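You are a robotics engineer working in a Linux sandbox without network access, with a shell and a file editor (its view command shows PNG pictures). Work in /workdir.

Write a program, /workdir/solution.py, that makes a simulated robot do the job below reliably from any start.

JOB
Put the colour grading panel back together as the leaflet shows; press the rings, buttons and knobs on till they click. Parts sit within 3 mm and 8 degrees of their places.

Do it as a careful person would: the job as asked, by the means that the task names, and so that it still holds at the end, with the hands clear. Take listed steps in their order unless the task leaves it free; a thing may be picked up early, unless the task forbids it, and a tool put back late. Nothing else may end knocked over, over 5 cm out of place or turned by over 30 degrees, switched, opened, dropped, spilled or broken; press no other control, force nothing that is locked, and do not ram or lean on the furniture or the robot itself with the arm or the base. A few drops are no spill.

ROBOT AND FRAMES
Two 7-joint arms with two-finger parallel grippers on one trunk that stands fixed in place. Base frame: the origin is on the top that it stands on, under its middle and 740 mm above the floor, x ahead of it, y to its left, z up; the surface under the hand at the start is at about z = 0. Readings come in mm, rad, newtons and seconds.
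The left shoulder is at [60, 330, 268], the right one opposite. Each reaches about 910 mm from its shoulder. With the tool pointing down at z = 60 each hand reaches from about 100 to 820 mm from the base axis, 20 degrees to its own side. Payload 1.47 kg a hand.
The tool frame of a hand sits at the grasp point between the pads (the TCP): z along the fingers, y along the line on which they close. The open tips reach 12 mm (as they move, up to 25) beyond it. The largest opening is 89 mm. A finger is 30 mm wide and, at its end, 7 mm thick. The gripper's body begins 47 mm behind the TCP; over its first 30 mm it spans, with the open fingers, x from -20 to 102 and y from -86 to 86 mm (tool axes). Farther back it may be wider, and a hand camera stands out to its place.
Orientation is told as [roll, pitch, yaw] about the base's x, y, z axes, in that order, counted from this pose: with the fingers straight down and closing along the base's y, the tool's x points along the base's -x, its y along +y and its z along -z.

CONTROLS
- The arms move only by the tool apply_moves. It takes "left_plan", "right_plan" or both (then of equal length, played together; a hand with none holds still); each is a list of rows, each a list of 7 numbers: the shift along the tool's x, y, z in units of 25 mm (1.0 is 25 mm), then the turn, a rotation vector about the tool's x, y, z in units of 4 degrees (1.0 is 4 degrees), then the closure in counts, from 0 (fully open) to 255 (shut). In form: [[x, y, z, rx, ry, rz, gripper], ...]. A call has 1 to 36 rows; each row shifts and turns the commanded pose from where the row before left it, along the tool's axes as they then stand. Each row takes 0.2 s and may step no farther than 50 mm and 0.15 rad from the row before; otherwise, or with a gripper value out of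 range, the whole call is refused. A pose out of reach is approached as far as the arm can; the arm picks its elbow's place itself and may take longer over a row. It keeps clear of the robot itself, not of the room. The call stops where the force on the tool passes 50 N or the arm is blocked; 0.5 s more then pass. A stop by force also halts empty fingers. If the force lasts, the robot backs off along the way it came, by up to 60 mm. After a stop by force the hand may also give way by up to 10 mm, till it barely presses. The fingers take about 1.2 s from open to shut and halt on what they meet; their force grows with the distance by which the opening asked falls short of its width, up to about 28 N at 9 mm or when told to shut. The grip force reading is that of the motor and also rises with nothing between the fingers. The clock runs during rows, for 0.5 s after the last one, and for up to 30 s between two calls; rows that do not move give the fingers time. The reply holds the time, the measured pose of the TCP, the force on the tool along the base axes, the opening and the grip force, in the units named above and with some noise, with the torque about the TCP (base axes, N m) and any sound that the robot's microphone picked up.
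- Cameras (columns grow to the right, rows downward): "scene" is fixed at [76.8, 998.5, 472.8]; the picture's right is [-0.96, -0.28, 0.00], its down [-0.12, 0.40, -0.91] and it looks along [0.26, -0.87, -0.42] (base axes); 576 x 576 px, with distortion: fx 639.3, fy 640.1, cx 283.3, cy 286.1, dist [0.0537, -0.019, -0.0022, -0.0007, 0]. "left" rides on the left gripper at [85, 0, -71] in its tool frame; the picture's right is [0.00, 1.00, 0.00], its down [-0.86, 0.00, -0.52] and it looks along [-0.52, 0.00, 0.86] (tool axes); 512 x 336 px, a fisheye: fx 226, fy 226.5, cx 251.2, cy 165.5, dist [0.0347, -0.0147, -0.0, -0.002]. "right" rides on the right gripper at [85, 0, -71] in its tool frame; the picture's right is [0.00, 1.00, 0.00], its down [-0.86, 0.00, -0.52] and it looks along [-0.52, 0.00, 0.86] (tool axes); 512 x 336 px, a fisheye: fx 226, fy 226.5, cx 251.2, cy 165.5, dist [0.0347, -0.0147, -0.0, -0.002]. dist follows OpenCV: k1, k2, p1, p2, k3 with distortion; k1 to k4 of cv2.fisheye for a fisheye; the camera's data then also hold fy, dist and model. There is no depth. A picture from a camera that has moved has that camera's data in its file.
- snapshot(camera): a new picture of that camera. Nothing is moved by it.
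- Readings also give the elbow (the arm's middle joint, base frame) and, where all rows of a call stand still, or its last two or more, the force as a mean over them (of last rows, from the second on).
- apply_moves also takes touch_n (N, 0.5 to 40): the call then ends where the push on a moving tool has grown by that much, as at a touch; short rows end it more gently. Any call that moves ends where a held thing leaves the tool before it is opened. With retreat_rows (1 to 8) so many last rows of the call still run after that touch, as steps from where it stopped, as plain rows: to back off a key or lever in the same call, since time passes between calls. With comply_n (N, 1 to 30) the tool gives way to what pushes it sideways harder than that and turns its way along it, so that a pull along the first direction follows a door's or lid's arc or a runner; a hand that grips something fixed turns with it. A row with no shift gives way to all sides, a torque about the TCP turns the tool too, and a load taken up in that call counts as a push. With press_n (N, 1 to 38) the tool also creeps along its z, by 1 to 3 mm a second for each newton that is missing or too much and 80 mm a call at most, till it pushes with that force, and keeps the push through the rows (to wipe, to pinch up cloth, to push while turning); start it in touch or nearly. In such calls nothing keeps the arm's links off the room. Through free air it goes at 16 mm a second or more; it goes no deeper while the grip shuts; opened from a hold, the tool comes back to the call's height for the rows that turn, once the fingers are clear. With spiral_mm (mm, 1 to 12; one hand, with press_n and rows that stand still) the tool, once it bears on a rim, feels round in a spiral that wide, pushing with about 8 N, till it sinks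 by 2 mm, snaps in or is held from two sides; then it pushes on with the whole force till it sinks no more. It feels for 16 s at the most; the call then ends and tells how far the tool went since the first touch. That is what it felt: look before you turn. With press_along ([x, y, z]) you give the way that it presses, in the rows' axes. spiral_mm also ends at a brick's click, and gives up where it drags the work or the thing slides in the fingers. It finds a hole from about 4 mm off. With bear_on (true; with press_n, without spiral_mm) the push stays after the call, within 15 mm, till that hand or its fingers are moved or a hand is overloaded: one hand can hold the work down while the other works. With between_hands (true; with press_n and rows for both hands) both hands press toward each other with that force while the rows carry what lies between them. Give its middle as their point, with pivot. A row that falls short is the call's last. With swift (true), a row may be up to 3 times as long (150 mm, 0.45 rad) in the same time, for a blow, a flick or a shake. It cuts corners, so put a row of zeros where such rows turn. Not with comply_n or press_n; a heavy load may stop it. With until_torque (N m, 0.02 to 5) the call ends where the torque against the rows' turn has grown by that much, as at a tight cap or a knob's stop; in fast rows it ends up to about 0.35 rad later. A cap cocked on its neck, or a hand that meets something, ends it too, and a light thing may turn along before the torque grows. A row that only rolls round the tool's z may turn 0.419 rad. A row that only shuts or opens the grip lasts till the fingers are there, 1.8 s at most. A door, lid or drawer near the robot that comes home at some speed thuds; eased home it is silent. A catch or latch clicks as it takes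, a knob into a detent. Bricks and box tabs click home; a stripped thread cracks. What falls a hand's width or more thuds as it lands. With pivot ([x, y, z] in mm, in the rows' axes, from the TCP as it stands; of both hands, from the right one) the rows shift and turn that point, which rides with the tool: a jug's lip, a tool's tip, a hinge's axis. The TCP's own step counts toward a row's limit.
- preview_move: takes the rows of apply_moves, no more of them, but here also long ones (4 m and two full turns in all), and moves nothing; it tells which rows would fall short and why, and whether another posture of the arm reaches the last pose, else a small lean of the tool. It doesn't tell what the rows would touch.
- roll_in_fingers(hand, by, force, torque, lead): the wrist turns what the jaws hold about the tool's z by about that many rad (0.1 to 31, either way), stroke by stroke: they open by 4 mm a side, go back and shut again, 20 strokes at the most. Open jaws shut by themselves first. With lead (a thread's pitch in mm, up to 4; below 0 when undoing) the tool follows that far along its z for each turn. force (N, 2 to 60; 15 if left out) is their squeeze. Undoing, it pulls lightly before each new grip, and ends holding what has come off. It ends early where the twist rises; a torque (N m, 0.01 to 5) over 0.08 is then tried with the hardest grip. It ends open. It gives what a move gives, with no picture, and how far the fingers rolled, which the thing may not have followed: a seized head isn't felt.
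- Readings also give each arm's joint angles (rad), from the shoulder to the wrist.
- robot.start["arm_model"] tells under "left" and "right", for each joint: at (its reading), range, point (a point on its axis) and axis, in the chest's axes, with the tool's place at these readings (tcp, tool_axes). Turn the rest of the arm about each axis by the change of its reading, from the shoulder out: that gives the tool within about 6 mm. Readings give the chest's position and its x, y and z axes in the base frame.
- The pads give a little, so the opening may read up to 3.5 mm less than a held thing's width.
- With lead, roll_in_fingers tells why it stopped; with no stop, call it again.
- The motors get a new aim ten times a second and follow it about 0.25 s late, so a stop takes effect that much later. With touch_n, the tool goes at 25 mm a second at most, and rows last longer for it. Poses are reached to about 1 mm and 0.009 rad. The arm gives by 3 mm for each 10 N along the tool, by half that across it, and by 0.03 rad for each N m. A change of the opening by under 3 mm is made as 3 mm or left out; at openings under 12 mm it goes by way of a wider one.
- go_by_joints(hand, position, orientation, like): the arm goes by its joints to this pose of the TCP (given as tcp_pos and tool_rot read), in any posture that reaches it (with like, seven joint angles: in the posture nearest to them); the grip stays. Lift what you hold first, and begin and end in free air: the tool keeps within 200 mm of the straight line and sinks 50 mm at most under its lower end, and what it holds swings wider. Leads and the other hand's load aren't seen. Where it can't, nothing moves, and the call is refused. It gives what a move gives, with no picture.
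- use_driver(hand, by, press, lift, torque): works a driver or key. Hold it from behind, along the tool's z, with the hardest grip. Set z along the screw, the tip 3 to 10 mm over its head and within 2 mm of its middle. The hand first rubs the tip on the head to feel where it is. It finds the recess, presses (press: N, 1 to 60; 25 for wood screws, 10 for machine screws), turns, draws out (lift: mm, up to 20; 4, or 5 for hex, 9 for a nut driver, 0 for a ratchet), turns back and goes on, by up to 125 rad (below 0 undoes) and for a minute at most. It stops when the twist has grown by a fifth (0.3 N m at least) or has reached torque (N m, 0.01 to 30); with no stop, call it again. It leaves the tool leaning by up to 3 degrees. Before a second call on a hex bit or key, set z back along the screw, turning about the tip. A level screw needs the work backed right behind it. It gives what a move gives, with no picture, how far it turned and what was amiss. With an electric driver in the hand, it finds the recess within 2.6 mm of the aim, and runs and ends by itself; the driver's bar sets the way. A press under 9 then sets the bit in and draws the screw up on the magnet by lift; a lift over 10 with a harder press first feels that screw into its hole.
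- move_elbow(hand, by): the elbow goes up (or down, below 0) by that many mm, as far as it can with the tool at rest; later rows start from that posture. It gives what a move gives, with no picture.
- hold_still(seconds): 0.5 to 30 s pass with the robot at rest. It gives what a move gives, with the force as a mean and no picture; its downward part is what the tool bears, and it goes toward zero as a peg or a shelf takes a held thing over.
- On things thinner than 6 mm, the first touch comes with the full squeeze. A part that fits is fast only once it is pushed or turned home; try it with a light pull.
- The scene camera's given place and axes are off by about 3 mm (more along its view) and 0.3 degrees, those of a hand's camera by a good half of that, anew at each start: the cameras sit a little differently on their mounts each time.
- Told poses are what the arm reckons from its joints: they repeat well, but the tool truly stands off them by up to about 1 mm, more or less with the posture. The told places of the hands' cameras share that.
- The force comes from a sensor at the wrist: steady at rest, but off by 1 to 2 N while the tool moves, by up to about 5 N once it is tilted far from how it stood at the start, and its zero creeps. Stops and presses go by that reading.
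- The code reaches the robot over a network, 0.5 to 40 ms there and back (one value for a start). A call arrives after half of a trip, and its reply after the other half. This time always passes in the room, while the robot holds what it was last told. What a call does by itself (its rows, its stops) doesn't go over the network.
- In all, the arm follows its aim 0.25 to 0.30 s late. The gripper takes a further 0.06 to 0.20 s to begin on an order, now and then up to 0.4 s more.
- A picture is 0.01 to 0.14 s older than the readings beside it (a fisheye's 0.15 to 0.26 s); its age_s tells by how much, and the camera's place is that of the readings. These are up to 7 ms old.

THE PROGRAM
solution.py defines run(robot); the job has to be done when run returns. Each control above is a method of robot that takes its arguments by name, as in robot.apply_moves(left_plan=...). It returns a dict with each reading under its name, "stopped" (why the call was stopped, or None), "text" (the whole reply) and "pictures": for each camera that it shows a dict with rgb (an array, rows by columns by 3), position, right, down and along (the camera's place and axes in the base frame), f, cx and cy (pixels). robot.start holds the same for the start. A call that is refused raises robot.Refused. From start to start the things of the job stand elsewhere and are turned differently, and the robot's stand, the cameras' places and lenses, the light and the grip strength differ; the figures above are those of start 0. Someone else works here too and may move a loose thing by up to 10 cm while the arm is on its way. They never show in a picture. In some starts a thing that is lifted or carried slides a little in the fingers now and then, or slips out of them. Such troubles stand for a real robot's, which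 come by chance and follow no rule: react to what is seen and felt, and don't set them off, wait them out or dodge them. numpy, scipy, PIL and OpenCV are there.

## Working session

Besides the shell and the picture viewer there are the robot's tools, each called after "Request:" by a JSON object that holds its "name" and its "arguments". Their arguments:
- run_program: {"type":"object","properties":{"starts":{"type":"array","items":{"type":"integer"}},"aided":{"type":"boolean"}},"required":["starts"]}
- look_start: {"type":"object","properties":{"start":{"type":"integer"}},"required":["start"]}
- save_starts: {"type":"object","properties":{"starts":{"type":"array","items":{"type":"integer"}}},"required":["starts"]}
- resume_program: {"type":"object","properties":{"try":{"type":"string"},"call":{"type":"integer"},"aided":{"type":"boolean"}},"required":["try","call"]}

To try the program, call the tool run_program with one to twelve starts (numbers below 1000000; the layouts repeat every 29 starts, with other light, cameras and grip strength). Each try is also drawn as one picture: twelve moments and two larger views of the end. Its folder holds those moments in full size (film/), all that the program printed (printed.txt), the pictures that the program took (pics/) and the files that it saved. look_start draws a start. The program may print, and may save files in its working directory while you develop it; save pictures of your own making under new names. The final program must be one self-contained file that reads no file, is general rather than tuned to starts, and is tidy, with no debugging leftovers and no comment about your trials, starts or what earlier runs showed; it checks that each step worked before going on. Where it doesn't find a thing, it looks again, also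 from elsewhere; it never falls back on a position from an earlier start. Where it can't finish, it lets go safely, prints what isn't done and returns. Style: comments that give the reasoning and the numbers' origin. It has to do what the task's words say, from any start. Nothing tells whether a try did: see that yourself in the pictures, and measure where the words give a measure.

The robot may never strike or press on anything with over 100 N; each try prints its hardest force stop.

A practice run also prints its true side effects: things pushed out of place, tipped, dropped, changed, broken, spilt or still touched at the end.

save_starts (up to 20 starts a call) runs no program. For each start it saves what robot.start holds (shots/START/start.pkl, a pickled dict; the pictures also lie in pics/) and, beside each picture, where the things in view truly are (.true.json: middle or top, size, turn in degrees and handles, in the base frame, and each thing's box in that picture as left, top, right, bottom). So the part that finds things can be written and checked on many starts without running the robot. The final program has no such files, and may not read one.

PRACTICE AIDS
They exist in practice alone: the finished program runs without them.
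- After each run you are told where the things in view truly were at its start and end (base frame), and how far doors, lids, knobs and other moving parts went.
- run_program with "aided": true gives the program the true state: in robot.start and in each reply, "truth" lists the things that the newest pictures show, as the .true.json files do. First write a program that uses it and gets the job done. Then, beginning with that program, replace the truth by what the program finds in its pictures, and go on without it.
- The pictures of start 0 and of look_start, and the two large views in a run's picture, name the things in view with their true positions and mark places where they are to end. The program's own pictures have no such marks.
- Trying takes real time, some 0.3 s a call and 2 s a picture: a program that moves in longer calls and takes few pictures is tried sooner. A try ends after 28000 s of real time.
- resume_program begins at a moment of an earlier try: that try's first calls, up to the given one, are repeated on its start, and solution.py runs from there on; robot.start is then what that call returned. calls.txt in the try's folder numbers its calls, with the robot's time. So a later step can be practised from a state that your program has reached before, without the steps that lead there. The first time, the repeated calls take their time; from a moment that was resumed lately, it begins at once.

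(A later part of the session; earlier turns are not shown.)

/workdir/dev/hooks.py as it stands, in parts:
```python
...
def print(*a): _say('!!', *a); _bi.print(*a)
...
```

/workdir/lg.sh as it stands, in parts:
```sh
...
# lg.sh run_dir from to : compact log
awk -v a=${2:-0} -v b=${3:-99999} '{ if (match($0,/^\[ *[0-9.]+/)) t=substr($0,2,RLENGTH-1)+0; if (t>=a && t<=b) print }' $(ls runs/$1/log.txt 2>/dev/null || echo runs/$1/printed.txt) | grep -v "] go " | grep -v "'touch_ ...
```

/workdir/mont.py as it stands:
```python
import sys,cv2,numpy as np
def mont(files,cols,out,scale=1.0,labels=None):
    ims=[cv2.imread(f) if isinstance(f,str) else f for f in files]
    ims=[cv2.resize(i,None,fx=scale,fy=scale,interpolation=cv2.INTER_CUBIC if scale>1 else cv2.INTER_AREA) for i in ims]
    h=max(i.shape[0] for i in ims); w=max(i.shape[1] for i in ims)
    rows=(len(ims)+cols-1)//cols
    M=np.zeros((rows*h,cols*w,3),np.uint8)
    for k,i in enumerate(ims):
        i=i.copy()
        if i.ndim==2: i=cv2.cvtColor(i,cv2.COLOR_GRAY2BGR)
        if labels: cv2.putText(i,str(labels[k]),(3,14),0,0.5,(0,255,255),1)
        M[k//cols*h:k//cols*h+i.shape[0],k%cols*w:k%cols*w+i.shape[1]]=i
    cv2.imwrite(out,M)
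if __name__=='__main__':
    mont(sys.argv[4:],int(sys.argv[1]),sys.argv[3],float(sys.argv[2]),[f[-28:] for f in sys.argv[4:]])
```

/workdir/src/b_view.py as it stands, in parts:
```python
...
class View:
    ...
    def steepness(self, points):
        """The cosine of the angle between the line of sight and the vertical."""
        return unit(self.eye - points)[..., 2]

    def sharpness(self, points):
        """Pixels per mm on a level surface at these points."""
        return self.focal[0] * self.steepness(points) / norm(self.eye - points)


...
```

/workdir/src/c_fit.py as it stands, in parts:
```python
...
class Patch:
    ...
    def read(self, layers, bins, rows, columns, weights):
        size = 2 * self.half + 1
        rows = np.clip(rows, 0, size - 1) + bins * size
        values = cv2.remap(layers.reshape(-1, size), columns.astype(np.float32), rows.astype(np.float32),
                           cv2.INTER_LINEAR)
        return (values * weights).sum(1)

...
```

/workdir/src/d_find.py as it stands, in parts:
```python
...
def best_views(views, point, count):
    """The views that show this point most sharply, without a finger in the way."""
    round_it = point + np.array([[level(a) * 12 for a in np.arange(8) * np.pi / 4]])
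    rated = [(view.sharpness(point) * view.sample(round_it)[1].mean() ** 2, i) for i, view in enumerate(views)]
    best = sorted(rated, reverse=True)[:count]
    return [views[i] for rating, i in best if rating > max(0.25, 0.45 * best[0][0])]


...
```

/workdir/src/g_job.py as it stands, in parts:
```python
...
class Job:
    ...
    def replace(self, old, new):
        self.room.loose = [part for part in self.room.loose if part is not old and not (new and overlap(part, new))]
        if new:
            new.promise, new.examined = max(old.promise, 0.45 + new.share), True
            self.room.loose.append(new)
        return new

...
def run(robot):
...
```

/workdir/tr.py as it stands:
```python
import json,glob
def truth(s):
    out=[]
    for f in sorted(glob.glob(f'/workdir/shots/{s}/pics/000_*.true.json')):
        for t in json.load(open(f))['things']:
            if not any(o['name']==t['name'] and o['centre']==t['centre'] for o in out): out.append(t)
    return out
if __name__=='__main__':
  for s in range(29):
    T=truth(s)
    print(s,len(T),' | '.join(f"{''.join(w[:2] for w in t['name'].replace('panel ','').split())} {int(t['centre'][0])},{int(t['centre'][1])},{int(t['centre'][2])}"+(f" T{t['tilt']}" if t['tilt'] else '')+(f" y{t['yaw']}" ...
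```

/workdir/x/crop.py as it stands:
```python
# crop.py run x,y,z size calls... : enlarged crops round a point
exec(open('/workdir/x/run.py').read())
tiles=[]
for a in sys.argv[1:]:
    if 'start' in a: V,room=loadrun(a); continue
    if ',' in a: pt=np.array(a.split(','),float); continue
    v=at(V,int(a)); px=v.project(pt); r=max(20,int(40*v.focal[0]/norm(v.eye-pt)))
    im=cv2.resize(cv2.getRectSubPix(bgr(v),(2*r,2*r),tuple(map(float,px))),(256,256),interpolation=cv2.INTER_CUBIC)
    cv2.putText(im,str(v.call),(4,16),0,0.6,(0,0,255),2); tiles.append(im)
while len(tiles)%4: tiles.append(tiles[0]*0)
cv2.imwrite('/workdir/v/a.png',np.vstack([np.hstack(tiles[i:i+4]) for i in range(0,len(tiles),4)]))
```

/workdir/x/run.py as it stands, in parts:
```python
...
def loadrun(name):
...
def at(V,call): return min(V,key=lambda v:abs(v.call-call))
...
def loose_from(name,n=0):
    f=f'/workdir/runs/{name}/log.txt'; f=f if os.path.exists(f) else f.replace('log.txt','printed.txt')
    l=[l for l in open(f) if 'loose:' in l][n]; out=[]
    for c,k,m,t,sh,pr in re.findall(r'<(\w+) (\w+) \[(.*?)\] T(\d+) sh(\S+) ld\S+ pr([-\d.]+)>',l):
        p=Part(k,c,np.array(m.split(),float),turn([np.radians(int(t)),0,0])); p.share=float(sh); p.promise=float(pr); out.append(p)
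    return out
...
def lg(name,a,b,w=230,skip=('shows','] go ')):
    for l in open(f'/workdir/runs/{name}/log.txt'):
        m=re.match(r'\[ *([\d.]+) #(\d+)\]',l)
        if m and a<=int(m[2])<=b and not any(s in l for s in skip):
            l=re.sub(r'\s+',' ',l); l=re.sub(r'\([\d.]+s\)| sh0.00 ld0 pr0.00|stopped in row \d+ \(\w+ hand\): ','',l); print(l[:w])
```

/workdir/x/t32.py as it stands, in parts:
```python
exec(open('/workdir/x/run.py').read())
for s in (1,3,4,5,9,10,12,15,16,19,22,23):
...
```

```bash
cd /workdir && cat > x/lgi.py <<'E'
exec(open('/workdir/x/run.py').read())
name,t0,t1=sys.argv[1],float(sys.argv[2]),float(sys.argv[3]); only=sys.argv[4] if len(sys.argv)>4 else ''
for l in open(f'/workdir/runs/{name}/log.txt'):
    m=re.match(r'\[ *([\d.]+) #(\d+)\]',l)
    if m and t0<=float(m[1])<=t1 and not any(s in l for s in ('shows','] go ','unwind','sight','] held','recover')) and not l.rstrip().endswith('None') or 0:
        l=re.sub(r'\s+',' ',l); l=re.sub(r'\([\d.]+s\)| sh0.00 ld0 pr0.00|stopped in row \d+ \(\w+ hand\): |silver |; the commanded.*?(?=heard|$)| hand would fall short','',l)
        if 'loose:' in l: l=l[:l.index('loose:')+6]+' '.join(x for x in re.findall(r'<.*?>',l) if only in x)
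        l=l.replace('the force on the tool changed by as much as was asked','TOUCH')
        print(l[:210])
E
grep -n INJECT runs/017_start{1,15,16,23}/log.txt | grep ring | cut -c1-120; python3 x/lgi.py 017_start16 285 420 ring
```

```text
runs/017_start1/log.txt:105:[ 301.4 #170] INJECT silver ring 9 13 [292.8 114.5  93.7]
runs/017_start1/log.txt:144:[ 404.5 #234] INJECT silver ring 16 23 [301.6  17.7 111.6]
runs/017_start15/log.txt:407:[1467.2 #525] INJECT silver ring 2 23 [416.5 462.3 110.7]
runs/017_start15/log.txt:434:[1542.1 #565] INJECT silver ring 8 11 [293.6 314.4  94.2]
runs/017_start16/log.txt:113:[ 307.9 #165] INJECT silver ring 14 17 [242.5 214.   94.7]
runs/017_start16/log.txt:247:[ 681.2 #377] INJECT silver ring 7 23 [323.4 273.  109.6]
runs/017_start16/log.txt:280:[ 835.1 #427] INJECT silver ring 15 19 [260.9 520.4 259.2]
runs/017_start23/log.txt:105:[ 315.1 #174] INJECT silver ring 4 17 [371.  224.3 110.2]
runs/017_start23/log.txt:128:[ 374.4 #211] INJECT silver ring 19 23 [293.3  -0.7  93.6]
runs/017_start23/log.txt:255:[ 712.5 #413] INJECT silver ring 2 13 [ 311.3 -185.7  110.5]
[ 288.4 #148] insert left <seat orange ball 114> -> True  
[ 295.1 #157] examine left <ring [399.7 434.3 16.8] T0 sh0.47 ld102 pr1.35> -> <ring [399.7 434.8 16.8] T0 sh0.53 ld146 pr1.35>  
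[ 303.9 #163] pick left <ring [399.7 434.8 16.8] T0 sh0.53 ld146 pr1.35> <seat ring -114> -> <grasp <[399.7 434.8 35.7] y159 l0> w57.99999999999999 o71.0 dTrue>  
[ 307.9 #165] INJECT ring 14 17 [242.5 214. 94.7] 
[ 310.8 #166] !! ring: the ring has slipped out of the fingers 
[ 321.4 #174] loose:<ring [311. 342.8 16.8] T0 sh0.44 ld81 pr1.34> <ring [194.1 452.5 16.8] T0 sh0.39 ld20 pr1.03>
[ 343.5 #177] loose:<ring [309.7 344.2 16.8] T0 sh0.48 ld84 pr1.37> <ring [192.1 453.6 16.8] T0 sh0.41 ld21 pr0.99>
[ 366.9 #180] loose:<ring [309.9 343.7 16.8] T0 sh0.49 ld95 pr1.40> <ring [192.1 453.6 16.8] T0 sh0.41 ld21 pr0.99>
[ 387.8 #183] loose:<ring [309.9 343.7 16.8] T0 sh0.49 ld95 pr1.40> <ring [192.1 453.6 16.8] T0 sh0.41 ld21 pr0.99>
[ 398.0 #186] loose:<ring [309.9 343.7 16.8] T0 sh0.49 ld95 pr1.40> <ring [192.1 453.6 16.8] T0 sh0.41 ld21 pr0.99>
[ 398.0 #186] hunt <seat ring -114> [242.7 214. 94.7] -> None  
[ 413.9 #189] examine left <ring [309.9 343.7 16.8] T0 sh0.49 ld95 pr1.40> -> <ring [309.8 343.5 16.8] T0 sh0.52 ld150 pr1.40>  
```

```bash
cd /workdir && python3 x/lgi.py 017_start16 420 480 ring | head -20;  python3 - <<'E'
exec(open('/workdir/x/run.py').read())
for s,c in ((16,174),(1,180),(1,243),(1,330),(15,575),(23,220),(9,160)):
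    V,_=loadrun(f'017_start{s}'); v=at(V,c); print(s,v.call,[(t['centre'],t['tilt']) for t in v.d['truth'] if 'ring' in t['name']])
E
python3 x/crop.py 017_start16 243,216,52 174 177 180 183 017_start15 300,350,52 575 578 581 584 017_start23 294,0,52 220 223 226 229 017_start9 126,168,14 20 30 150 160
```

```text
[ 422.4 #195] pick left <ring [309.8 343.5 16.8] T0 sh0.52 ld150 pr1.40> <seat ring -114> -> <grasp <[309.8 343.5 35.7] y-92 l0> w58.0 o71.0 dTrue>  
[ 429.1 #200] call left {'touch_n': 5} [242.7, 214.1, 83.4] F [0.6, -0.2, 0.4] w 58.5 TOUCH
[ 429.1 #200] !! ring: something is in the way on the seat 
[ 440.5 #207] set_down left <seat ring -114> -> None  
[ 446.7 #213] examine left <ring [403.8 444.3 16.8] T0 sh0.00 ld0 pr1.50> -> <ring [402.4 443.6 16.8] T0 sh0.52 ld147 pr1.50>  
[ 455.0 #219] pick left <ring [402.4 443.6 16.8] T0 sh0.52 ld147 pr1.50> <seat ring -114> -> <grasp <[402.4 443.6 35.7] y-167 l0> w57.99999999999999 o71.0 dTrue>  
[ 462.5 #224] call left {'touch_n': 5} [243.6, 214.5, 84.8] F [0.1, 0.0, 0.8] w 58.5 TOUCH
[ 462.5 #224] !! ring: something is in the way on the seat 
[ 471.9 #229] call left {'touch_n': 3.5} [404.0, 444.4, 36.4] F [0.0, -0.2, 0.2] w 58.5 TOUCH
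[ 474.0 #231] set_down left <seat ring -114> -> None  
[ 478.3 #235] examine left <ring [403.8 444.3 16.8] T0 sh0.00 ld0 pr1.50> -> <ring [403.8 444.6 16.8] T0 sh0.53 ld146 pr1.50>  
16 174 [([193.0, 454.0, 17.0], 0), ([311.0, 344.0, 17.0], 0), ([245.0, 216.0, 54.0], 5)]
1 180 [([288.0, 170.0, 51.0], 0), ([355.0, 247.0, 17.0], 0), ([451.0, 354.0, 17.0], 0)]
1 244 [([292.0, 239.0, 20.0], 173), ([294.0, 115.0, 51.0], 0), ([346.0, 102.0, 57.0], 14)]
1 330 [([463.0, 361.0, 17.0], 180), ([294.0, 115.0, 51.0], 0)]
15 575 [([270.0, 535.0, 17.0], 0), ([294.0, 315.0, 52.0], 0), ([294.0, 200.0, 51.0], 0)]
23 220 [([291.0, 53.0, 53.0], 5), ([294.0, 115.0, 51.0], 0), ([413.0, 284.0, 17.0], 0)]
9 158 [([125.0, 168.0, 14.0], 15), ([311.0, 394.0, 17.0], 0), ([403.0, 482.0, 17.0], 0)]
```

View /workdir/v/a.png

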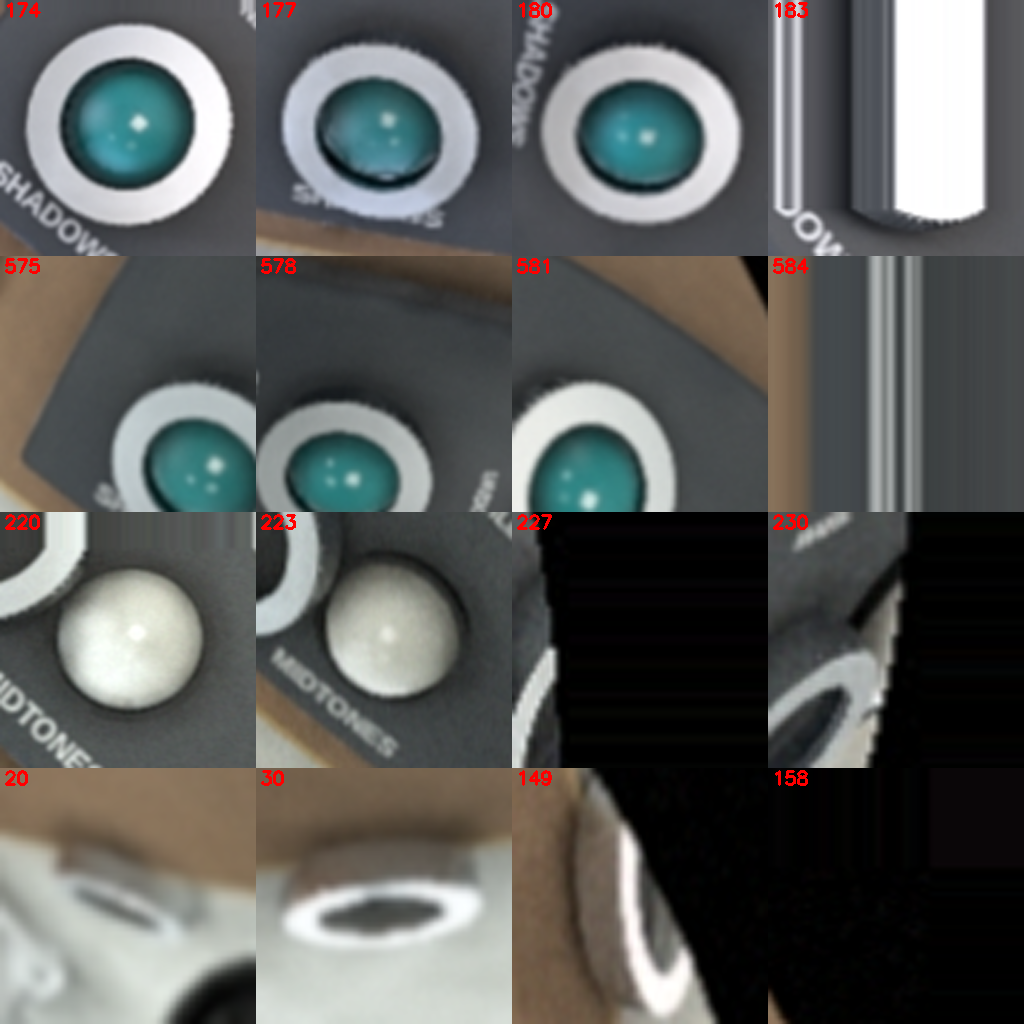

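```bash
cd /workdir && python3 x/lgi.py 017_start9 250 520 ring | grep -v "call left" | cut -c1-200 | head -50; grep "ring \[12" runs/015_start9/log.txt | grep -v loose | cut -c1-250; grep "^.*mat \[" runs/01[57]_start9/log.txt | cut -c1-200
```

```text
[ 250.8 #131] examine left <teal ball [160.7 359. 32.3] T0 sh0.25 ld28 pr0.77> -> <teal ball [160. 360. 32.3] T0 sh0.43 ld90 pr0.88>  
[ 262.1 #137] pick left <teal ball [160. 360. 32.3] T0 sh0.43 ld90 pr0.88> <seat teal ball -114> -> <grasp <[167.6 364.2 49.4] y-151 l27> w44.0 o57.0 dTrue>  
[ 280.8 #146] insert left <seat teal ball -114> -> True  
[ 286.1 #155] examine left <ring [311. 392.7 16.8] T0 sh0.47 ld101 pr1.39> -> <ring [310.1 393.3 16.8] T0 sh0.53 ld144 pr1.39>  
[ 294.5 #161] pick left <ring [310.1 393.3 16.8] T0 sh0.53 ld144 pr1.39> <seat ring 114> -> <grasp <[310.1 393.3 35.7] y104 l0> w57.99999999999998 o70.99999999999997 dTrue>  
[ 297.5 #163] INJECT ring 7 13 [390.7 268.5 111.1] 
[ 300.5 #164] !! ring: the ring has slipped out of the fingers 
[ 308.1 #168] loose:<ring [402.3 480.3 16.8] T0 sh0.42 ld42 pr1.16> <ring [355. 328.2 31.8] T34 sh0.31 ld3 pr0.55>
[ 328.1 #171] loose:<ring [359.1 317.6 50.8] T0 sh0.33 ld0 pr1.13> <ring [403.2 480.7 16.8] T0 sh0.38 ld25 pr1.08>
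[ 350.7 #174] loose:<ring [402.8 481. 16.8] T0 sh0.43 ld91 pr1.33> <ring [358.8 317.4 50.8] T0 sh0.38 ld54 pr1.21>
[ 366.5 #177] loose:<ring [358.1 317. 52.3] T0 sh0.37 ld9 pr1.22> <ring [402.3 479.8 16.8] T0 sh0.43 ld28 pr1.11>
[ 381.1 #180] loose:<ring [358.7 317.7 50.8] T0 sh0.29 ld29 pr0.83> <ring [402.3 479.8 16.8] T0 sh0.43 ld28 pr1.11>
[ 381.1 #180] hunt <seat ring 114> [390.7 268.5 111. ] -> None  
[ 398.4 #183] examine left <ring [402.3 479.8 16.8] T0 sh0.43 ld28 pr1.11> -> <ring [402.6 480.6 16.8] T0 sh0.52 ld148 pr1.11>  
[ 406.7 #189] pick left <ring [402.6 480.6 16.8] T0 sh0.52 ld148 pr1.11> <seat ring 114> -> <grasp <[402.6 480.6 35.7] y118 l0> w58.0 o71.0 dTrue>  
[ 432.1 #196] insert left <seat ring 114> -> False  
[ 440.7 #201] set_down left <seat ring 114> -> None  
[ 442.4 #204] examine left <ring [408.7 491.8 16.8] T0 sh0.00 ld0 pr1.50> -> <ring [408.3 492.3 16.8] T0 sh0.52 ld142 pr1.50>  
[ 451.6 #210] pick left <ring [408.3 492.3 16.8] T0 sh0.52 ld142 pr1.50> <seat ring 114> -> <grasp <[408.3 492.3 35.7] y120 l0> w58.000000000000014 o71.00000000000001 dTrue>  
[ 476.7 #217] insert left <seat ring 114> -> False  
[ 485.3 #222] set_down left <seat ring 114> -> None  
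[ 487.0 #225] examine left <ring [408.3 492.3 16.8] T0 sh0.00 ld0 pr1.50> -> <ring [408.1 492.1 16.8] T0 sh0.51 ld139 pr1.50>  
[ 495.7 #231] pick left <ring [408.1 492.1 16.8] T0 sh0.51 ld139 pr1.50> <seat ring 114> -> <grasp <[408.1 492.1 35.7] y120 l0> w57.99999999999999 o71.0 dTrue>  
[ 233.6 #152] examine left <silver ring [125.3 167.7  13.5] T14 sh0.21 ld53 pr0.81> -> <silver ring [125.4 167.2  13.6] T15 sh0.42 ld131 pr0.87> (0.6s)
[ 246.2 #158] pick left <silver ring [125.4 167.2  13.6] T15 sh0.42 ld131 pr0.87> <seat silver ring -114> -> <grasp <[121.6 165.9  34.8] y127 l14> w58.0 o71.0 dFalse> (0.9s)
runs/015_start9/log.txt:[  69.1 #45] mat [306.5 148.7] panel [358.7 150.9] 96.5 leaf [502. 172.] stands [[233.0, 484.0, 32.0], [171.0, 252.0, 32.0], [395.0, 391.0, 32.0], [314.0, 482.0, 25.0], [231.0,
runs/017_start9/log.txt:[  71.8 #45] mat [306.  149.5] panel [358.7 150.9] 96.5 leaf [502. 173.] stands [[233.0, 484.0, 32.0], [171.0, 252.0, 32.0], [395.0, 392.0, 32.0], [315.0, 482.0, 25.0], [231.0,
```

```bash
cd /workdir && grep "loose:" runs/017_start9/log.txt | grep -o "^\[[^]]*\]\|<silver ring[^>]*>" | sed 's/silver ring//; s/  */ /g' | paste -sd' ' | sed 's/ \[ *\([0-9.]*\) #/\n[\1 #/g' | head -30 | cut -c1-200;  python3 x/lgi.py 017_start9 520 900 ring | grep -v "call left\|loose" | cut -c1-170 | head -36
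```

```text
[ 71.8 #45] < [311.1 392.9 16.8] T0 sh0.42 ld178 pr1.33> < [402.8 481.9 16.8] T0 sh0.37 ld82 pr1.25> < [125. 168.4 13.7] T15 sh0.21 ld57 pr0.80>
[113.8 #61] < [311. 392.2 16.8] T0 sh0.34 ld61 pr1.18> < [402.4 480. 16.8] T0 sh0.39 ld23 pr1.03> < [125. 168.4 13.7] T15 sh0.21 ld57 pr0.80>
[174.5 #94] < [311. 393. 16.8] T0 sh0.37 ld75 pr1.27> < [402.9 481.4 16.8] T0 sh0.39 ld61 pr1.22> < [125. 168.4 13.7] T15 sh0.21 ld57 pr0.80>
[239.9 #128] < [311. 392.7 16.8] T0 sh0.47 ld101 pr1.39> < [402.8 480.8 16.8] T0 sh0.45 ld53 pr1.24> < [125. 168.4 13.7] T15 sh0.21 ld57 pr0.80>
[308.1 #168] < [402.3 480.3 16.8] T0 sh0.42 ld42 pr1.16> < [355. 328.2 31.8] T34 sh0.31 ld3 pr0.55>
[328.1 #171] < [359.1 317.6 50.8] T0 sh0.33 ld0 pr1.13> < [403.2 480.7 16.8] T0 sh0.38 ld25 pr1.08>
[350.7 #174] < [402.8 481. 16.8] T0 sh0.43 ld91 pr1.33> < [358.8 317.4 50.8] T0 sh0.38 ld54 pr1.21>
[366.5 #177] < [358.1 317. 52.3] T0 sh0.37 ld9 pr1.22> < [402.3 479.8 16.8] T0 sh0.43 ld28 pr1.11>
[381.1 #180] < [358.7 317.7 50.8] T0 sh0.29 ld29 pr0.83> < [402.3 479.8 16.8] T0 sh0.43 ld28 pr1.11>
[539.0 #253] < [352.9 398.7 16.8] T180 sh0.29 ld22 pr1.12> < [124.9 166.8 13.6] T15 sh0.29 ld16 pr0.69>
[582.3 #279] < [450.2 474.3 16.8] T0 sh0.35 ld5 pr1.04> < [124.9 166.8 13.6] T15 sh0.29 ld16 pr0.69>
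[628.9 #307] < [453.6 475.5 16.8] T0 sh0.38 ld4 pr0.96> < [124.9 166.8 13.6] T15 sh0.29 ld16 pr0.69>
[676.3 #335] < [428.2 541.3 16.8] T0 sh0.37 ld3 pr0.99> < [124.9 166.8 13.6] T15 sh0.29 ld16 pr0.69>
[722.3 #361] < [452.1 475.4 7.7] T0 sh0.36 ld2 pr0.95> < [124.9 166.8 13.6] T15 sh0.29 ld16 pr0.69>
[770.6 #389] < [454.1 477.8 16.8] T0 sh0.38 ld12 pr0.93> < [402.4 717.9 29. ] T90 sh0.11 ld3 pr0.35> < [124.9 166.8 13.6] T15 sh0.29 ld16 pr0.69>
[811.3 #417] < [429.3 540.2 16.8] T0 sh0.37 ld4 pr1.00> < [402.3 344.6 39.1] T63 sh0.11 ld1 pr0.41> < [402.4 717.9 29. ] T90 sh0.11 ld3 pr0.35> < [124.9 166.8 13.6] T15 sh0.29 ld16 pr0.69>
[857.8 #443] < [453.7 479.9 16.8] T0 sh0.34 ld7 pr0.91> < [402.3 344.6 39.1] T63 sh0.11 ld1 pr0.41> < [402.4 717.9 29. ] T90 sh0.11 ld3 pr0.35> < [124.9 166.8 13.6] T15 sh0.29 ld16 pr0.69>
[933.4 #475] < [459.2 472.5 8. ] T0 sh0.39 ld19 pr1.16> < [402.3 344.6 39.1] T63 sh0.11 ld1 pr0.41> < [402.4 717.9 29. ] T90 sh0.11 ld3 pr0.35> < [124.9 166.8 13.6] T15 sh0.29 ld16 pr0.69>
[980.5 #501] < [452.3 478.2 16.8] T0 sh0.33 ld2 pr0.91> < [402.3 344.6 39.1] T63 sh0.11 ld1 pr0.41> < [402.4 717.9 29. ] T90 sh0.11 ld3 pr0.35> < [124.9 166.8 13.6] T15 sh0.29 ld16 pr0.69>
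[1062.8 #538] < [454.3 479.5 13.7] T8 sh0.34 ld4 pr0.91> < [402.3 344.6 39.1] T63 sh0.11 ld1 pr0.41> < [402.4 717.9 29. ] T90 sh0.11 ld3 pr0.35> < [124.9 166.8 13.6] T15 sh0.29 ld16 pr0.69>
[1107.8 #564] < [455.1 478.3 16.8] T0 sh0.37 ld2 pr0.94> < [402.3 344.6 39.1] T63 sh0.11 ld1 pr0.41> < [402.4 717.9 29. ] T90 sh0.11 ld3 pr0.35> < [124.9 166.8 13.6] T15 sh0.29 ld16 pr0.69>
[1154.8 #592] < [454.2 480.3 11.8] T7 sh0.37 ld14 pr1.13> < [402.3 344.6 39.1] T63 sh0.11 ld1 pr0.41> < [402.4 717.9 29. ] T90 sh0.11 ld3 pr0.35> < [124.9 166.8 13.6] T15 sh0.29 ld16 pr0.69>
[1203.2 #618] < [454. 479.5 16.8] T0 sh0.34 ld5 pr0.91> < [402.3 344.6 39.1] T63 sh0.11 ld1 pr0.41> < [402.4 717.9 29. ] T90 sh0.11 ld3 pr0.35> < [124.9 166.8 13.6] T15 sh0.29 ld16 pr0.69>
[1327.7 #671] < [450.9 477. 12.7] T8 sh0.32 ld2 pr0.91> < [402.3 344.6 39.1] T63 sh0.11 ld1 pr0.41> < [402.4 717.9 29. ] T90 sh0.11 ld3 pr0.35> < [124.9 166.8 13.6] T15 sh0.29 ld16 pr0.69>
[1400.8 #708] < [453.6 479.9 12. ] T7 sh0.36 ld0 pr1.14> < [401.8 341.3 39.8] T70 sh0.11 ld4 pr0.41> < [402.4 717.9 29. ] T90 sh0.11 ld3 pr0.35> < [124.9 166.8 13.6] T15 sh0.29 ld16 pr0.69>
[1470.6 #743] < [452.1 477.7 16.8] T0 sh0.35 ld14 pr0.93> < [402.3 344.3 39.4] T65 sh0.15 ld3 pr0.45> < [402.4 717.9 29. ] T90 sh0.11 ld3 pr0.35> < [124.9 166.8 13.6] T15 sh0.29 ld16 pr0.69>
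[1550.4 #780] < [452.8 477.3 11.8] T0 sh0.35 ld13 pr0.92> < [397. 341.8 39.7] T69 sh0.15 ld3 pr0.45> < [402.4 717.9 29. ] T90 sh0.11 ld3 pr0.35> < [124.9 166.8 13.6] T15 sh0.29 ld16 pr0.69>
[1697.0 #833] < [454.1 478.1 11.4] T0 sh0.35 ld5 pr0.93> < [397. 341.8 39.7] T69 sh0.15 ld3 pr0.45> < [402.4 717.9 29. ] T90 sh0.11 ld3 pr0.35> < [124.9 166.8 13.6] T15 sh0.29 ld16 pr0.69>
[1775.6 #868] < [454.2 477. 16.8] T0 sh0.38 ld2 pr0.96> < [397. 341.8 39.7] T69 sh0.15 ld3 pr0.45> < [402.4 717.9 29. ] T90 sh0.11 ld3 pr0.35> < [124.9 166.8 13.6] T15 sh0.29 ld16 pr0.69>
[1799.0 #883] < [397.4 521.6 16.8] T180 sh0.40 ld73 pr1.26> < [356.1 332.1 39.9] T72 sh0.11 ld2 pr0.41> < [402.4 717.9 29. ] T90 sh0.11 ld3 pr0.35> < [124.9 166.8 13.6] T15 sh0.29 ld16 pr0.69>
[ 527.5 #244] press_home left <seat ring 114> [389.6 270.3 50.9] -> True  
[ 527.5 #244] insert left <seat ring 114> -> True  
[ 529.5 #247] !! ring: the ring is no longer where it was 
[ 539.0 #253] hunt <seat ring 0> [358.7 317.7 50.8] -> None  
[ 547.7 #259] examine left <ring [352.9 398.7 16.8] T180 sh0.29 ld22 pr1.12> -> <ring [352.8 398.2 16.8] T180 sh0.27 ld94 pr1.12>  
[ 561.1 #265] pick left <ring [352.8 398.2 16.8] T180 sh0.27 ld94 pr1.12> <seat ring 0> -> <grasp <[351.7 397.6 38.3] y-151 l10> w58.000000000000036 o71.00000000000003 dF
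[ 571.5 #270] set_down left <seat ring 0> -> None  
[ 574.9 #273] !! ring: the ring is no longer where it was 
[ 582.3 #279] hunt <seat ring 0> [429. 491. 16.8] -> None  
[ 593.2 #285] examine left <ring [450.2 474.3 16.8] T0 sh0.35 ld5 pr1.04> -> <ring [450.8 472.5 16.8] T180 sh0.27 ld8 pr1.04>  
[ 605.5 #291] pick left <ring [450.8 472.5 16.8] T180 sh0.27 ld8 pr1.04> <seat ring 0> -> <grasp <[449.6 471.9 38.3] y-151 l10> w58.000000000000014 o71.00000000000001 dFa
[ 615.9 #296] set_down left <seat ring 0> -> None  
[ 619.4 #299] !! ring: the ring is no longer where it was 
[ 628.9 #307] hunt <seat ring 0> [429.3 491.4 16.8] -> None  
[ 641.3 #313] examine left <ring [453.6 475.5 16.8] T0 sh0.38 ld4 pr0.96> -> <ring [452.9 476.1 16.8] T180 sh0.28 ld0 pr0.96>  
[ 654.2 #319] pick left <ring [452.9 476.1 16.8] T180 sh0.28 ld0 pr0.96> <seat ring 0> -> <grasp <[452. 475.2 38.3] y-136 l10> w58.000000000000014 o71.00000000000001 dFal
[ 664.2 #324] set_down left <seat ring 0> -> None  
[ 667.6 #327] !! ring: the ring is no longer where it was 
[ 676.3 #335] hunt <seat ring 0> [429.6 513.4 16.8] -> None  
[ 689.2 #341] examine left <ring [428.2 541.3 16.8] T0 sh0.37 ld3 pr0.99> -> <ring [427.8 541.1 16.8] T180 sh0.26 ld41 pr0.99>  
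[ 700.8 #347] pick left <ring [427.8 541.1 16.8] T180 sh0.26 ld41 pr0.99> <seat ring 0> -> <grasp <[426.9 540.2 38.3] y-136 l10> w57.99999999999999 o71.0 dFalse>  
[ 711.5 #352] set_down left <seat ring 0> -> None  
[ 714.9 #355] !! ring: the ring is no longer where it was 
[ 722.3 #361] hunt <seat ring 0> [428.4 491.3 16.8] -> None  
[ 734.5 #367] examine left <ring [452.1 475.4 7.7] T0 sh0.36 ld2 pr0.95> -> <ring [451.8 476. 16.8] T180 sh0.25 ld1 pr0.95>  
[ 747.1 #373] pick left <ring [451.8 476. 16.8] T180 sh0.25 ld1 pr0.95> <seat ring 0> -> <grasp <[450.7 475.4 38.3] y-151 l10> w58.000000000000014 o71.00000000000001 dFal
[ 757.5 #378] set_down left <seat ring 0> -> None  
[ 760.9 #381] !! ring: the ring is no longer where it was 
[ 770.6 #389] hunt <seat ring 0> [428.8 491.7 16.8] -> None  
[ 776.4 #395] examine left <ring [454.1 477.8 16.8] T0 sh0.38 ld12 pr0.93> -> <ring [453.6 477.5 16.8] T180 sh0.32 ld45 pr0.93>  
[ 789.1 #401] pick left <ring [453.6 477.5 16.8] T180 sh0.32 ld45 pr0.93> <seat ring 0> -> <grasp <[452.7 476.6 38.3] y-137 l10> w58.000000000000014 o71.00000000000001 dF
[ 799.1 #406] set_down left <seat ring 0> -> None  
[ 802.5 #409] !! ring: the ring is no longer where it was 
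[ 811.3 #417] hunt <seat ring 0> [429.8 513. 16.8] -> None  
[ 823.5 #423] examine left <ring [429.3 540.2 16.8] T0 sh0.37 ld4 pr1.00> -> <ring [429.5 540. 16.8] T180 sh0.32 ld63 pr1.00>  
[ 835.5 #429] pick left <ring [429.5 540. 16.8] T180 sh0.32 ld63 pr1.00> <seat ring 0> -> <grasp <[428.5 539.1 38.3] y-136 l10> w57.99999999999998 o70.99999999999997 dFal
```

```bash
cd /workdir && sed -n 1,110p src/b_view.py; python3 - <<'E'
exec(open('/workdir/x/run.py').read())
V,room=loadrun('017_start9'); v=at(V,168); p=np.array([125,168.4,13.7]); print(v.call,v.eye,v.steepness(p),v.sharpness(p),best_views([v],p,1))
E
grep "#168\]" runs/017_start9/log.txt | cut -c1-1500
```

```text
# ---------------------------------------------------------------- pictures
class Camera:
    """What is learnt about a hand's camera during the run; all its pictures share it."""

    def __init__(self):
        self.mount = np.zeros(6)               # shift and turn off its told place, in its own axes
        self.gains = np.ones(3, np.float32)    # takes out its colour cast

    def balance(self, views):
        """The table is grey, and it is the largest bright thing in sight."""
        points = Chart(10.0, 0.0).points
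        colours = []
        for view in views:
            seen_colours, seen = view.sample(points)
            colours.append(seen_colours[seen & (view.steepness(points) > 0.55)])
        colours = np.vstack(colours)
        least = colours.min(1)
        table = np.median(colours[(least > np.percentile(least, 70)) & (least <= np.percentile(least, 95))], 0)
        self.gains *= table.mean() / table


class View:
    """One picture of a hand's fisheye camera, with the tool's pose at that moment."""

    def __init__(self, picture, tcp, tool, opening, camera):
        self.rgb = np.asarray(picture["rgb"]).astype(np.float32)
        self.tcp, self.tool, self.opening, self.camera = tcp, tool, opening, camera
        self.told = np.array(picture["position"], float)
        u, _, vt = np.linalg.svd(np.array([picture["right"], picture["down"], picture["along"]], float))
        self.told_axes = u @ vt
        self.focal = np.array([picture["f"], picture.get("fy", picture["f"])], float)
        self.centre = np.array([picture["cx"], picture["cy"]], float)
        self.dist = np.asarray(picture.get("dist", np.zeros(4)), float)[:4]
        self.clear = self._clear_pixels()

    @property
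    def eye(self):
        return self.told + self.camera.mount[:3] @ self.told_axes

    def project(self, points):
        q = (points - self.eye) @ (self.told_axes.T @ turn(self.camera.mount[3:]))
        radius = np.hypot(q[..., 0], q[..., 1]) + 1e-9
        angle = np.minimum(np.arctan2(radius, q[..., 2]), 1.5)
        bent = angle * np.polyval(np.r_[self.dist[::-1], 1], angle ** 2)
        return q[..., :2] * (bent / radius)[..., None] * self.focal + self.centre

    def paint_out(self, mask, points):
        """Blanks the outline of these points in a mask of the picture's size."""
        cv2.fillConvexPoly(mask, cv2.convexHull(np.rint(self.project(points)).astype(np.int32)), 0)

    def _clear_pixels(self):
        """1 where the picture shows the room, not the lens's rim or the gripper."""
        rows, columns = np.indices(self.rgb.shape[:2])
        mask = (np.hypot(columns - self.centre[0], rows - self.centre[1]) < 1.08 * self.focal[0]).astype(np.uint8)
        for low, high in finger_boxes(self.opening) + [([-20, -55, -65], [21, 55, -46])]:
            self.paint_out(mask, self.tcp + corners(low, high) @ self.tool.T)
        mask[[0, -1]] = 0
        return mask

    def sample(self, points, mask=None):
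        """The colours seen at a grid of points, and which of them are in clear sight."""
        px = self.project(points).astype(np.float32)
        seen = cv2.remap(self.clear if mask is None else mask, px[..., 0], px[..., 1], cv2.INTER_NEAREST)
        colours = cv2.remap(self.rgb, px[..., 0], px[..., 1], cv2.INTER_CUBIC, borderMode=cv2.BORDER_REPLICATE)
        return np.clip(colours, 0, 255) * self.camera.gains, seen > 0

    def steepness(self, points):
        """The cosine of the angle between the line of sight and the vertical."""
        return unit(self.eye - points)[..., 2]

    def sharpness(self, points):
        """Pixels per mm on a level surface at these points."""
        return self.focal[0] * self.steepness(points) / norm(self.eye - points)


def grid(origin, first, second, rows, columns):
    return origin + np.arange(rows)[:, None, None] * first + np.arange(columns)[None, :, None] * second


class Chart:
    """The table within the arms' reach, as seen from above: rows run along x, columns along y."""
    LOW = np.array([-60.0, -780.0])
    HIGH = np.array([720.0, 780.0])

    def __init__(self, step, z):
        self.step = step
        rows, columns = ((self.HIGH - self.LOW) / step).astype(int)
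        self.points = grid(at_height(self.LOW, z), level(0) * step, level(np.pi / 2) * step, rows, columns)

    def mosaic(self, views):
        """Each spot from the view that shows it best."""
        image = np.zeros(self.points.shape, np.float32)
        best = np.zeros(self.points.shape[:2])
        for view in views:
            colours, seen = view.sample(self.points)
            quality = view.sharpness(self.points) * seen
            better = quality > np.maximum(best, 0.15)
            image[better], best[better] = colours[better], quality[better]
        return image, best > 0


def hue_and_saturation(rgb):
    hsv = cv2.cvtColor(np.asarray(rgb, np.float32).reshape(-1, 1, 3), cv2.COLOR_RGB2HSV).reshape(np.shape(rgb))
    return hsv[..., 0], hsv[..., 1]


def warmth(rgb):
    """Log of red over blue: about 0.5 on the brown mat and its rim, about 0 on anything grey."""
    return np.log((rgb[..., 0] + 8) / (rgb[..., 2] + 8))

168 [390.41389196 266.58187691 219.25972293] 0.5876997885248955 0.3797357490537613 []
[ 308.1 #168] loose: <silver ring [402.3 480.3  16.8] T0 sh0.42 ld42 pr1.16> <silver ring [355.  328.2  31.8] T34 sh0.31 ld3 pr0.55> <silver knob [117.9 158.8  10. ] T90 sh0.01 ld0 pr0.32> <silver knob [142.  332.8  20.3] T90 sh0.01 ld0 pr0.37> <silver knob [ 313.9 -148.6   18.8] T0 sh0.38 ld11 pr1.29> <red knob [ 283.9 -212.1   18.8] T0 sh0.44 ld11 pr1.28> <silver knob [ 440.4 -173.3   18.8] T0 sh0.37 ld7 pr1.26> <silver knob [ 378.5 -138.5   18.8] T0 sh0.38 ld7 pr1.20> <green knob [ 162.3 -202.6   18.8] T0 sh0.38 ld7 pr1.18> <blue knob [ 393.2 -260.8   18.8] T0 sh0.38 ld8 pr1.09> <yellow button [ 233.8 -143.8   16.3] T0 sh0.32 ld13 pr1.09> <green button [201.3 -50.1  16.3] T180 sh0.21 ld0 pr0.93> <white button [158.  -96.1  16.3] T0 sh0.21 ld4 pr0.89> <red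 button [135.3 -52.6  16.3] T0 sh0.23 ld10 pr0.86> <white button [ 193.2 -260.    16.3] T0 sh0.17 ld2 pr0.76>
```

```bash
cd /workdir && sed -n 1,150p src/c_fit.py
```

```text
# ---------------------------------------------------------------- fitting a part to pictures
# A white button on the grey table differs from it by its edges alone, so all parts are found by
# laying their edges over the pictures, in every pose in which they can rest.
BINS = 12       # directions of an edge, 15 degrees each
NEUTRAL = 0.3   # an edge weaker than this counts against a pose


def polygon_edges(points, face, pieces, printed):
    """Rows of (point, tangent, the normals of the two faces that meet there, length) round a
    level outline that runs anticlockwise."""
    rows = []
    for a, b in zip(points, np.roll(points, -1, 0)):
        wall = face if printed else unit(np.cross(b - a, UP))
        for t in (np.arange(pieces) + 0.5) / pieces:
            rows.append(np.r_[a + (b - a) * t, unit(b - a), face, wall, norm(b - a) / pieces])
    return rows


def regular(sides, half_width, z, phase=0.0):
    """The corners of a regular polygon whose sides lie half_width from its middle."""
    angles = phase + (2 * np.arange(sides) + 1) * np.pi / sides
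    return np.array([level(a) * half_width / np.cos(np.pi / sides) + UP * z for a in angles])


def model_edges(kind, colour):
    wide, high = SIZE[kind]
    sides, pieces = {"button": (4, 5), "knob": (20, 1), "ring": (32, 1)}[kind]
    rows = [row for s in (1, -1) for row in polygon_edges(regular(sides, wide, s * high), s * UP, pieces, False)]
    if kind == "ring":
        rows += polygon_edges(regular(24, RING_BORE, high), UP, 1, True)
        rows += polygon_edges(regular(24, POSTS["ring"][0], -high), -UP, 1, True)
    elif kind == "knob":
        rows += polygon_edges(regular(8, 3.2, -high), -UP, 1, True)
    else:
        for a in np.arange(4) * np.pi / 2:
            rows += [np.r_[(level(a) + level(a + np.pi / 2)) * wide + UP * z, UP, level(a), level(a + np.pi / 2), 4]
                     for z in (-4, 0, 4)]
        rows += polygon_edges(regular(4, 4.3, -high), -UP, 2, True)
        # The printed signs: a square, a diamond, a dot and a cross.
        cross = np.vstack([np.array([[5, -1.3, high], [5, 1.3, high], [1.3, 1.3, high]]) @ turn(UP * a).T
                           for a in np.arange(4) * np.pi / 2])
        sign = {"white": regular(4, 3.6, high), "yellow": regular(4, 3.2, high, np.pi / 4),
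                "red": regular(8, 4.4, high), "green": cross}[colour]
        rows += polygon_edges(sign, UP, max(8 // len(sign), 1), True)
    return np.array(rows)


def visible_edges(kind, edges, middles, axes, eye):
    """For many poses at once: points on the part's edges, their tangents and their weights
    (the length that each stands for, 0 where it is hidden)."""
    wide, high = SIZE[kind]
    sight = unit(eye - middles)
    if kind == "ball":
        across = unit(np.cross(sight, [1.0, 0, 0]))[:, None]
        other = np.cross(sight[:, None], across)
        angles = (np.arange(32) * np.pi / 16)[:, None]
        # The outline of a near ball is a smaller circle, in front of its middle.
        near = (wide / norm(eye - middles))[:, None, None]
        spokes = np.cos(angles) * across + np.sin(angles) * other
        points = middles[:, None] + wide * (np.sqrt(1 - near ** 2) * spokes + near * sight[:, None])
        return points, np.cross(sight[:, None], spokes), np.full(points.shape[:2], wide * np.pi / 16)
    points, tangents, first, second = (edges[:, i:i + 3] @ axes.transpose(0, 2, 1) for i in (0, 3, 6, 9))
    points = points + middles[:, None]
    rays = unit(eye - points)
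    facing = np.maximum((first * rays).sum(-1), (second * rays).sum(-1))
    weights = edges[:, 12] * np.clip(facing / 0.25, 0, 1)
    if kind != "button":
        axis = axes[:, None, :, 2]
        side = unit(np.cross(axis, sight[:, None])) * wide
        line = middles[:, None] + axis * np.linspace(-0.8, 0.8, 5)[:, None] * high
        points = np.concatenate([points, line + side, line - side], 1)
        tangents = np.concatenate([tangents, np.repeat(axis, 10, 1)], 1)
        weights = np.concatenate([weights, np.full((len(axes), 10), 0.4 * high)], 1)
    return points, tangents, weights


def edge_strengths(colours, seen, pixel):
    """How clearly an edge of each direction shows (0 to 1) in a patch in which a pixel of the
    picture covers this many cells. The cameras blur colour more than brightness, so each is
    taken at its own scale."""
    grey = colours @ np.float32([0.3, 0.59, 0.11])
    light = cv2.GaussianBlur(grey, (0, 0), 4 * pixel)[..., None] + 20
    angles = np.arange(BINS, dtype=np.float32)[:, None, None] * np.pi / BINS
    c, s = np.cos(angles), np.sin(angles)
    missing = 1.0
    for channels, fine, wide, least in ((grey, 0.65, 3.5, 0.006), (colours[..., ::2] - grey[..., None], 0.8, 6.0, 0.014)):
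        smooth = cv2.GaussianBlur(channels, (0, 0), fine * pixel)
        down, right = (np.atleast_3d(cv2.Sobel(smooth, cv2.CV_32F, dx, 1 - dx)) * np.float32(pixel / 8) / light
                       for dx in (0, 1))
        dd, rr, dr = (down * down).sum(-1), (right * right).sum(-1), (down * right).sum(-1)
        grain = np.sqrt(np.median((dd + rr)[seen])) if seen.any() else 1.0
        slopes = np.sqrt(np.maximum(dd * c * c + rr * s * s + 2 * dr * c * s, 0))
        # Shadows fall off slowly and edges quickly: what stands above the local mean is edge.
        broad = cv2.GaussianBlur(np.sqrt(dd + rr), (0, 0), wide * pixel)
        crest = cv2.dilate(np.sqrt(dd + rr), np.ones((2 * int(1.5 * fine * pixel + 0.5) + 1,) * 2, np.uint8))
        slopes = np.maximum(slopes - 0.6 * np.roll(slopes, BINS // 2, 0), 0)
        clear = np.maximum(crest - 0.7 * broad, 0) ** 2
        missing = missing * (1 - clear / (clear + max(2.2 * grain, least) ** 2) * (slopes / (crest + 1e-9)) ** 2)
    return (1 - missing).astype(np.float32)


class Patch:
    """The edges that one view shows on a plane through a part. frame holds the plane's axes."""
    STEP = 0.5

    def __init__(self, view, origin, frame, radius, cover=()):
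        self.origin, self.frame, self.eye = origin, frame, view.eye
        self.half = int(radius / self.STEP)
        points = grid(origin - (frame[:, 0] + frame[:, 1]) * self.half * self.STEP,
                      frame[:, 0] * self.STEP, frame[:, 1] * self.STEP, *[2 * self.half + 1] * 2)
        mask = view.clear.copy()
        for outline in cover:
            view.paint_out(mask, outline)
        colours, seen = view.sample(points, mask)
        distance = norm(self.eye - origin)
        slant = abs(unit(self.eye - origin) @ frame[:, 2])
        pixel = distance / view.focal[0] / np.sqrt(slant)
        strengths = edge_strengths(colours, seen, pixel / self.STEP)
        # The mat's rim runs straight through the whole patch; an edge along it tells nothing.
        lines = np.maximum(np.median(strengths, 1, keepdims=True), np.median(strengths, 2, keepdims=True))
        trust = cv2.erode(seen.astype(np.uint8), np.ones((5, 5), np.uint8)) * np.clip(1.3 - 3 * lines, 0, 1)
        self.trust = (trust * slant / max(pixel, 0.7)).astype(np.float32)
        self.gain = (strengths - NEUTRAL) * self.trust

    def cells(self, kind, edges, middles, axes):
        """Where the edges of these poses fall: direction bin, row, column, and their weights."""
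        points, tangents, weights = visible_edges(kind, edges, middles, axes, self.eye)
        eye = (self.eye - self.origin) @ self.frame
        rays, tangents = (points - self.eye) @ self.frame, tangents @ self.frame
        spots = (eye[:2] - rays[..., :2] * (eye[2] / rays[..., 2:])) / self.STEP + self.half
        flat = tangents[..., :2] - rays[..., :2] * (tangents[..., 2:] / rays[..., 2:])
        bins = np.rint(np.arctan2(-flat[..., 0], flat[..., 1]) * BINS / np.pi).astype(int) % BINS
        return bins, spots[..., 0], spots[..., 1], weights * np.minimum(norm(flat), 1)

    def read(self, layers, bins, rows, columns, weights):
        size = 2 * self.half + 1
        rows = np.clip(rows, 0, size - 1) + bins * size
        values = cv2.remap(layers.reshape(-1, size), columns.astype(np.float32), rows.astype(np.float32),
                           cv2.INTER_LINEAR)
        return (values * weights).sum(1)

    def soften(self, mm):
        """The gains, spread so that an edge this far off still scores."""
        reach = np.ones((2 * int(mm / self.STEP) + 1,) * 2, np.uint8)
        return np.array([cv2.GaussianBlur(cv2.dilate(layer, reach), (0, 0), mm / self.STEP) for layer in self.gain])


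def attitudes(kind, leaning):
    """The ways a part may stand, about 15 degrees apart: on its faces, and if leaning, all others."""
    if kind == "ball":
```

```bash
cd /workdir && python3 - <<'E'
exec(open('/workdir/x/run.py').read())
for s,col in ((15,'orange'),(5,'teal')):
    V,room=loadrun(f'017_start{s}'); last=None; print(room.leaflet.foot,np.degrees(room.leaflet.yaw))
    for v in V:
        T=str([t['centre'] for t in (v.d['truth'] or []) if col+' trackball' in t['name']])
        if T!=last and T!='[]': print(s,v.call,T); last=T
ims=[cv2.imread(f) for f in sorted(glob.glob('runs/017_start15/film/*'))]
cv2.imwrite('v/a.png',np.hstack([ims[2],ims[-1]]))
E
grep -n "INJECT orange" runs/017_start15/log.txt; ls runs/017_start15/film
```

```text
[561.40112025 183.16957994] 0.5972704229975814
15 3 [[275.0, 445.0, 33.0]]
15 132 [[-34.0, 846.0, 22.0]]
[555.36089987  21.28764735] 1.04622830401281
5 3 [[360.0, 335.0, 33.0]]
5 92 [[-866.0, 1485.0, -718.0]]
84:[ 240.4 #127] INJECT orange ball 8 37 [295.7 336.7 125. ]
00_0s.png
01_52s.png
02_170s.png
03_283s.png
04_496s.png
05_969s.png
06_1194s.png
07_1652s.png
08_2075s.png
09_2563s.png
10_3534s.png
11_3898s.png
```

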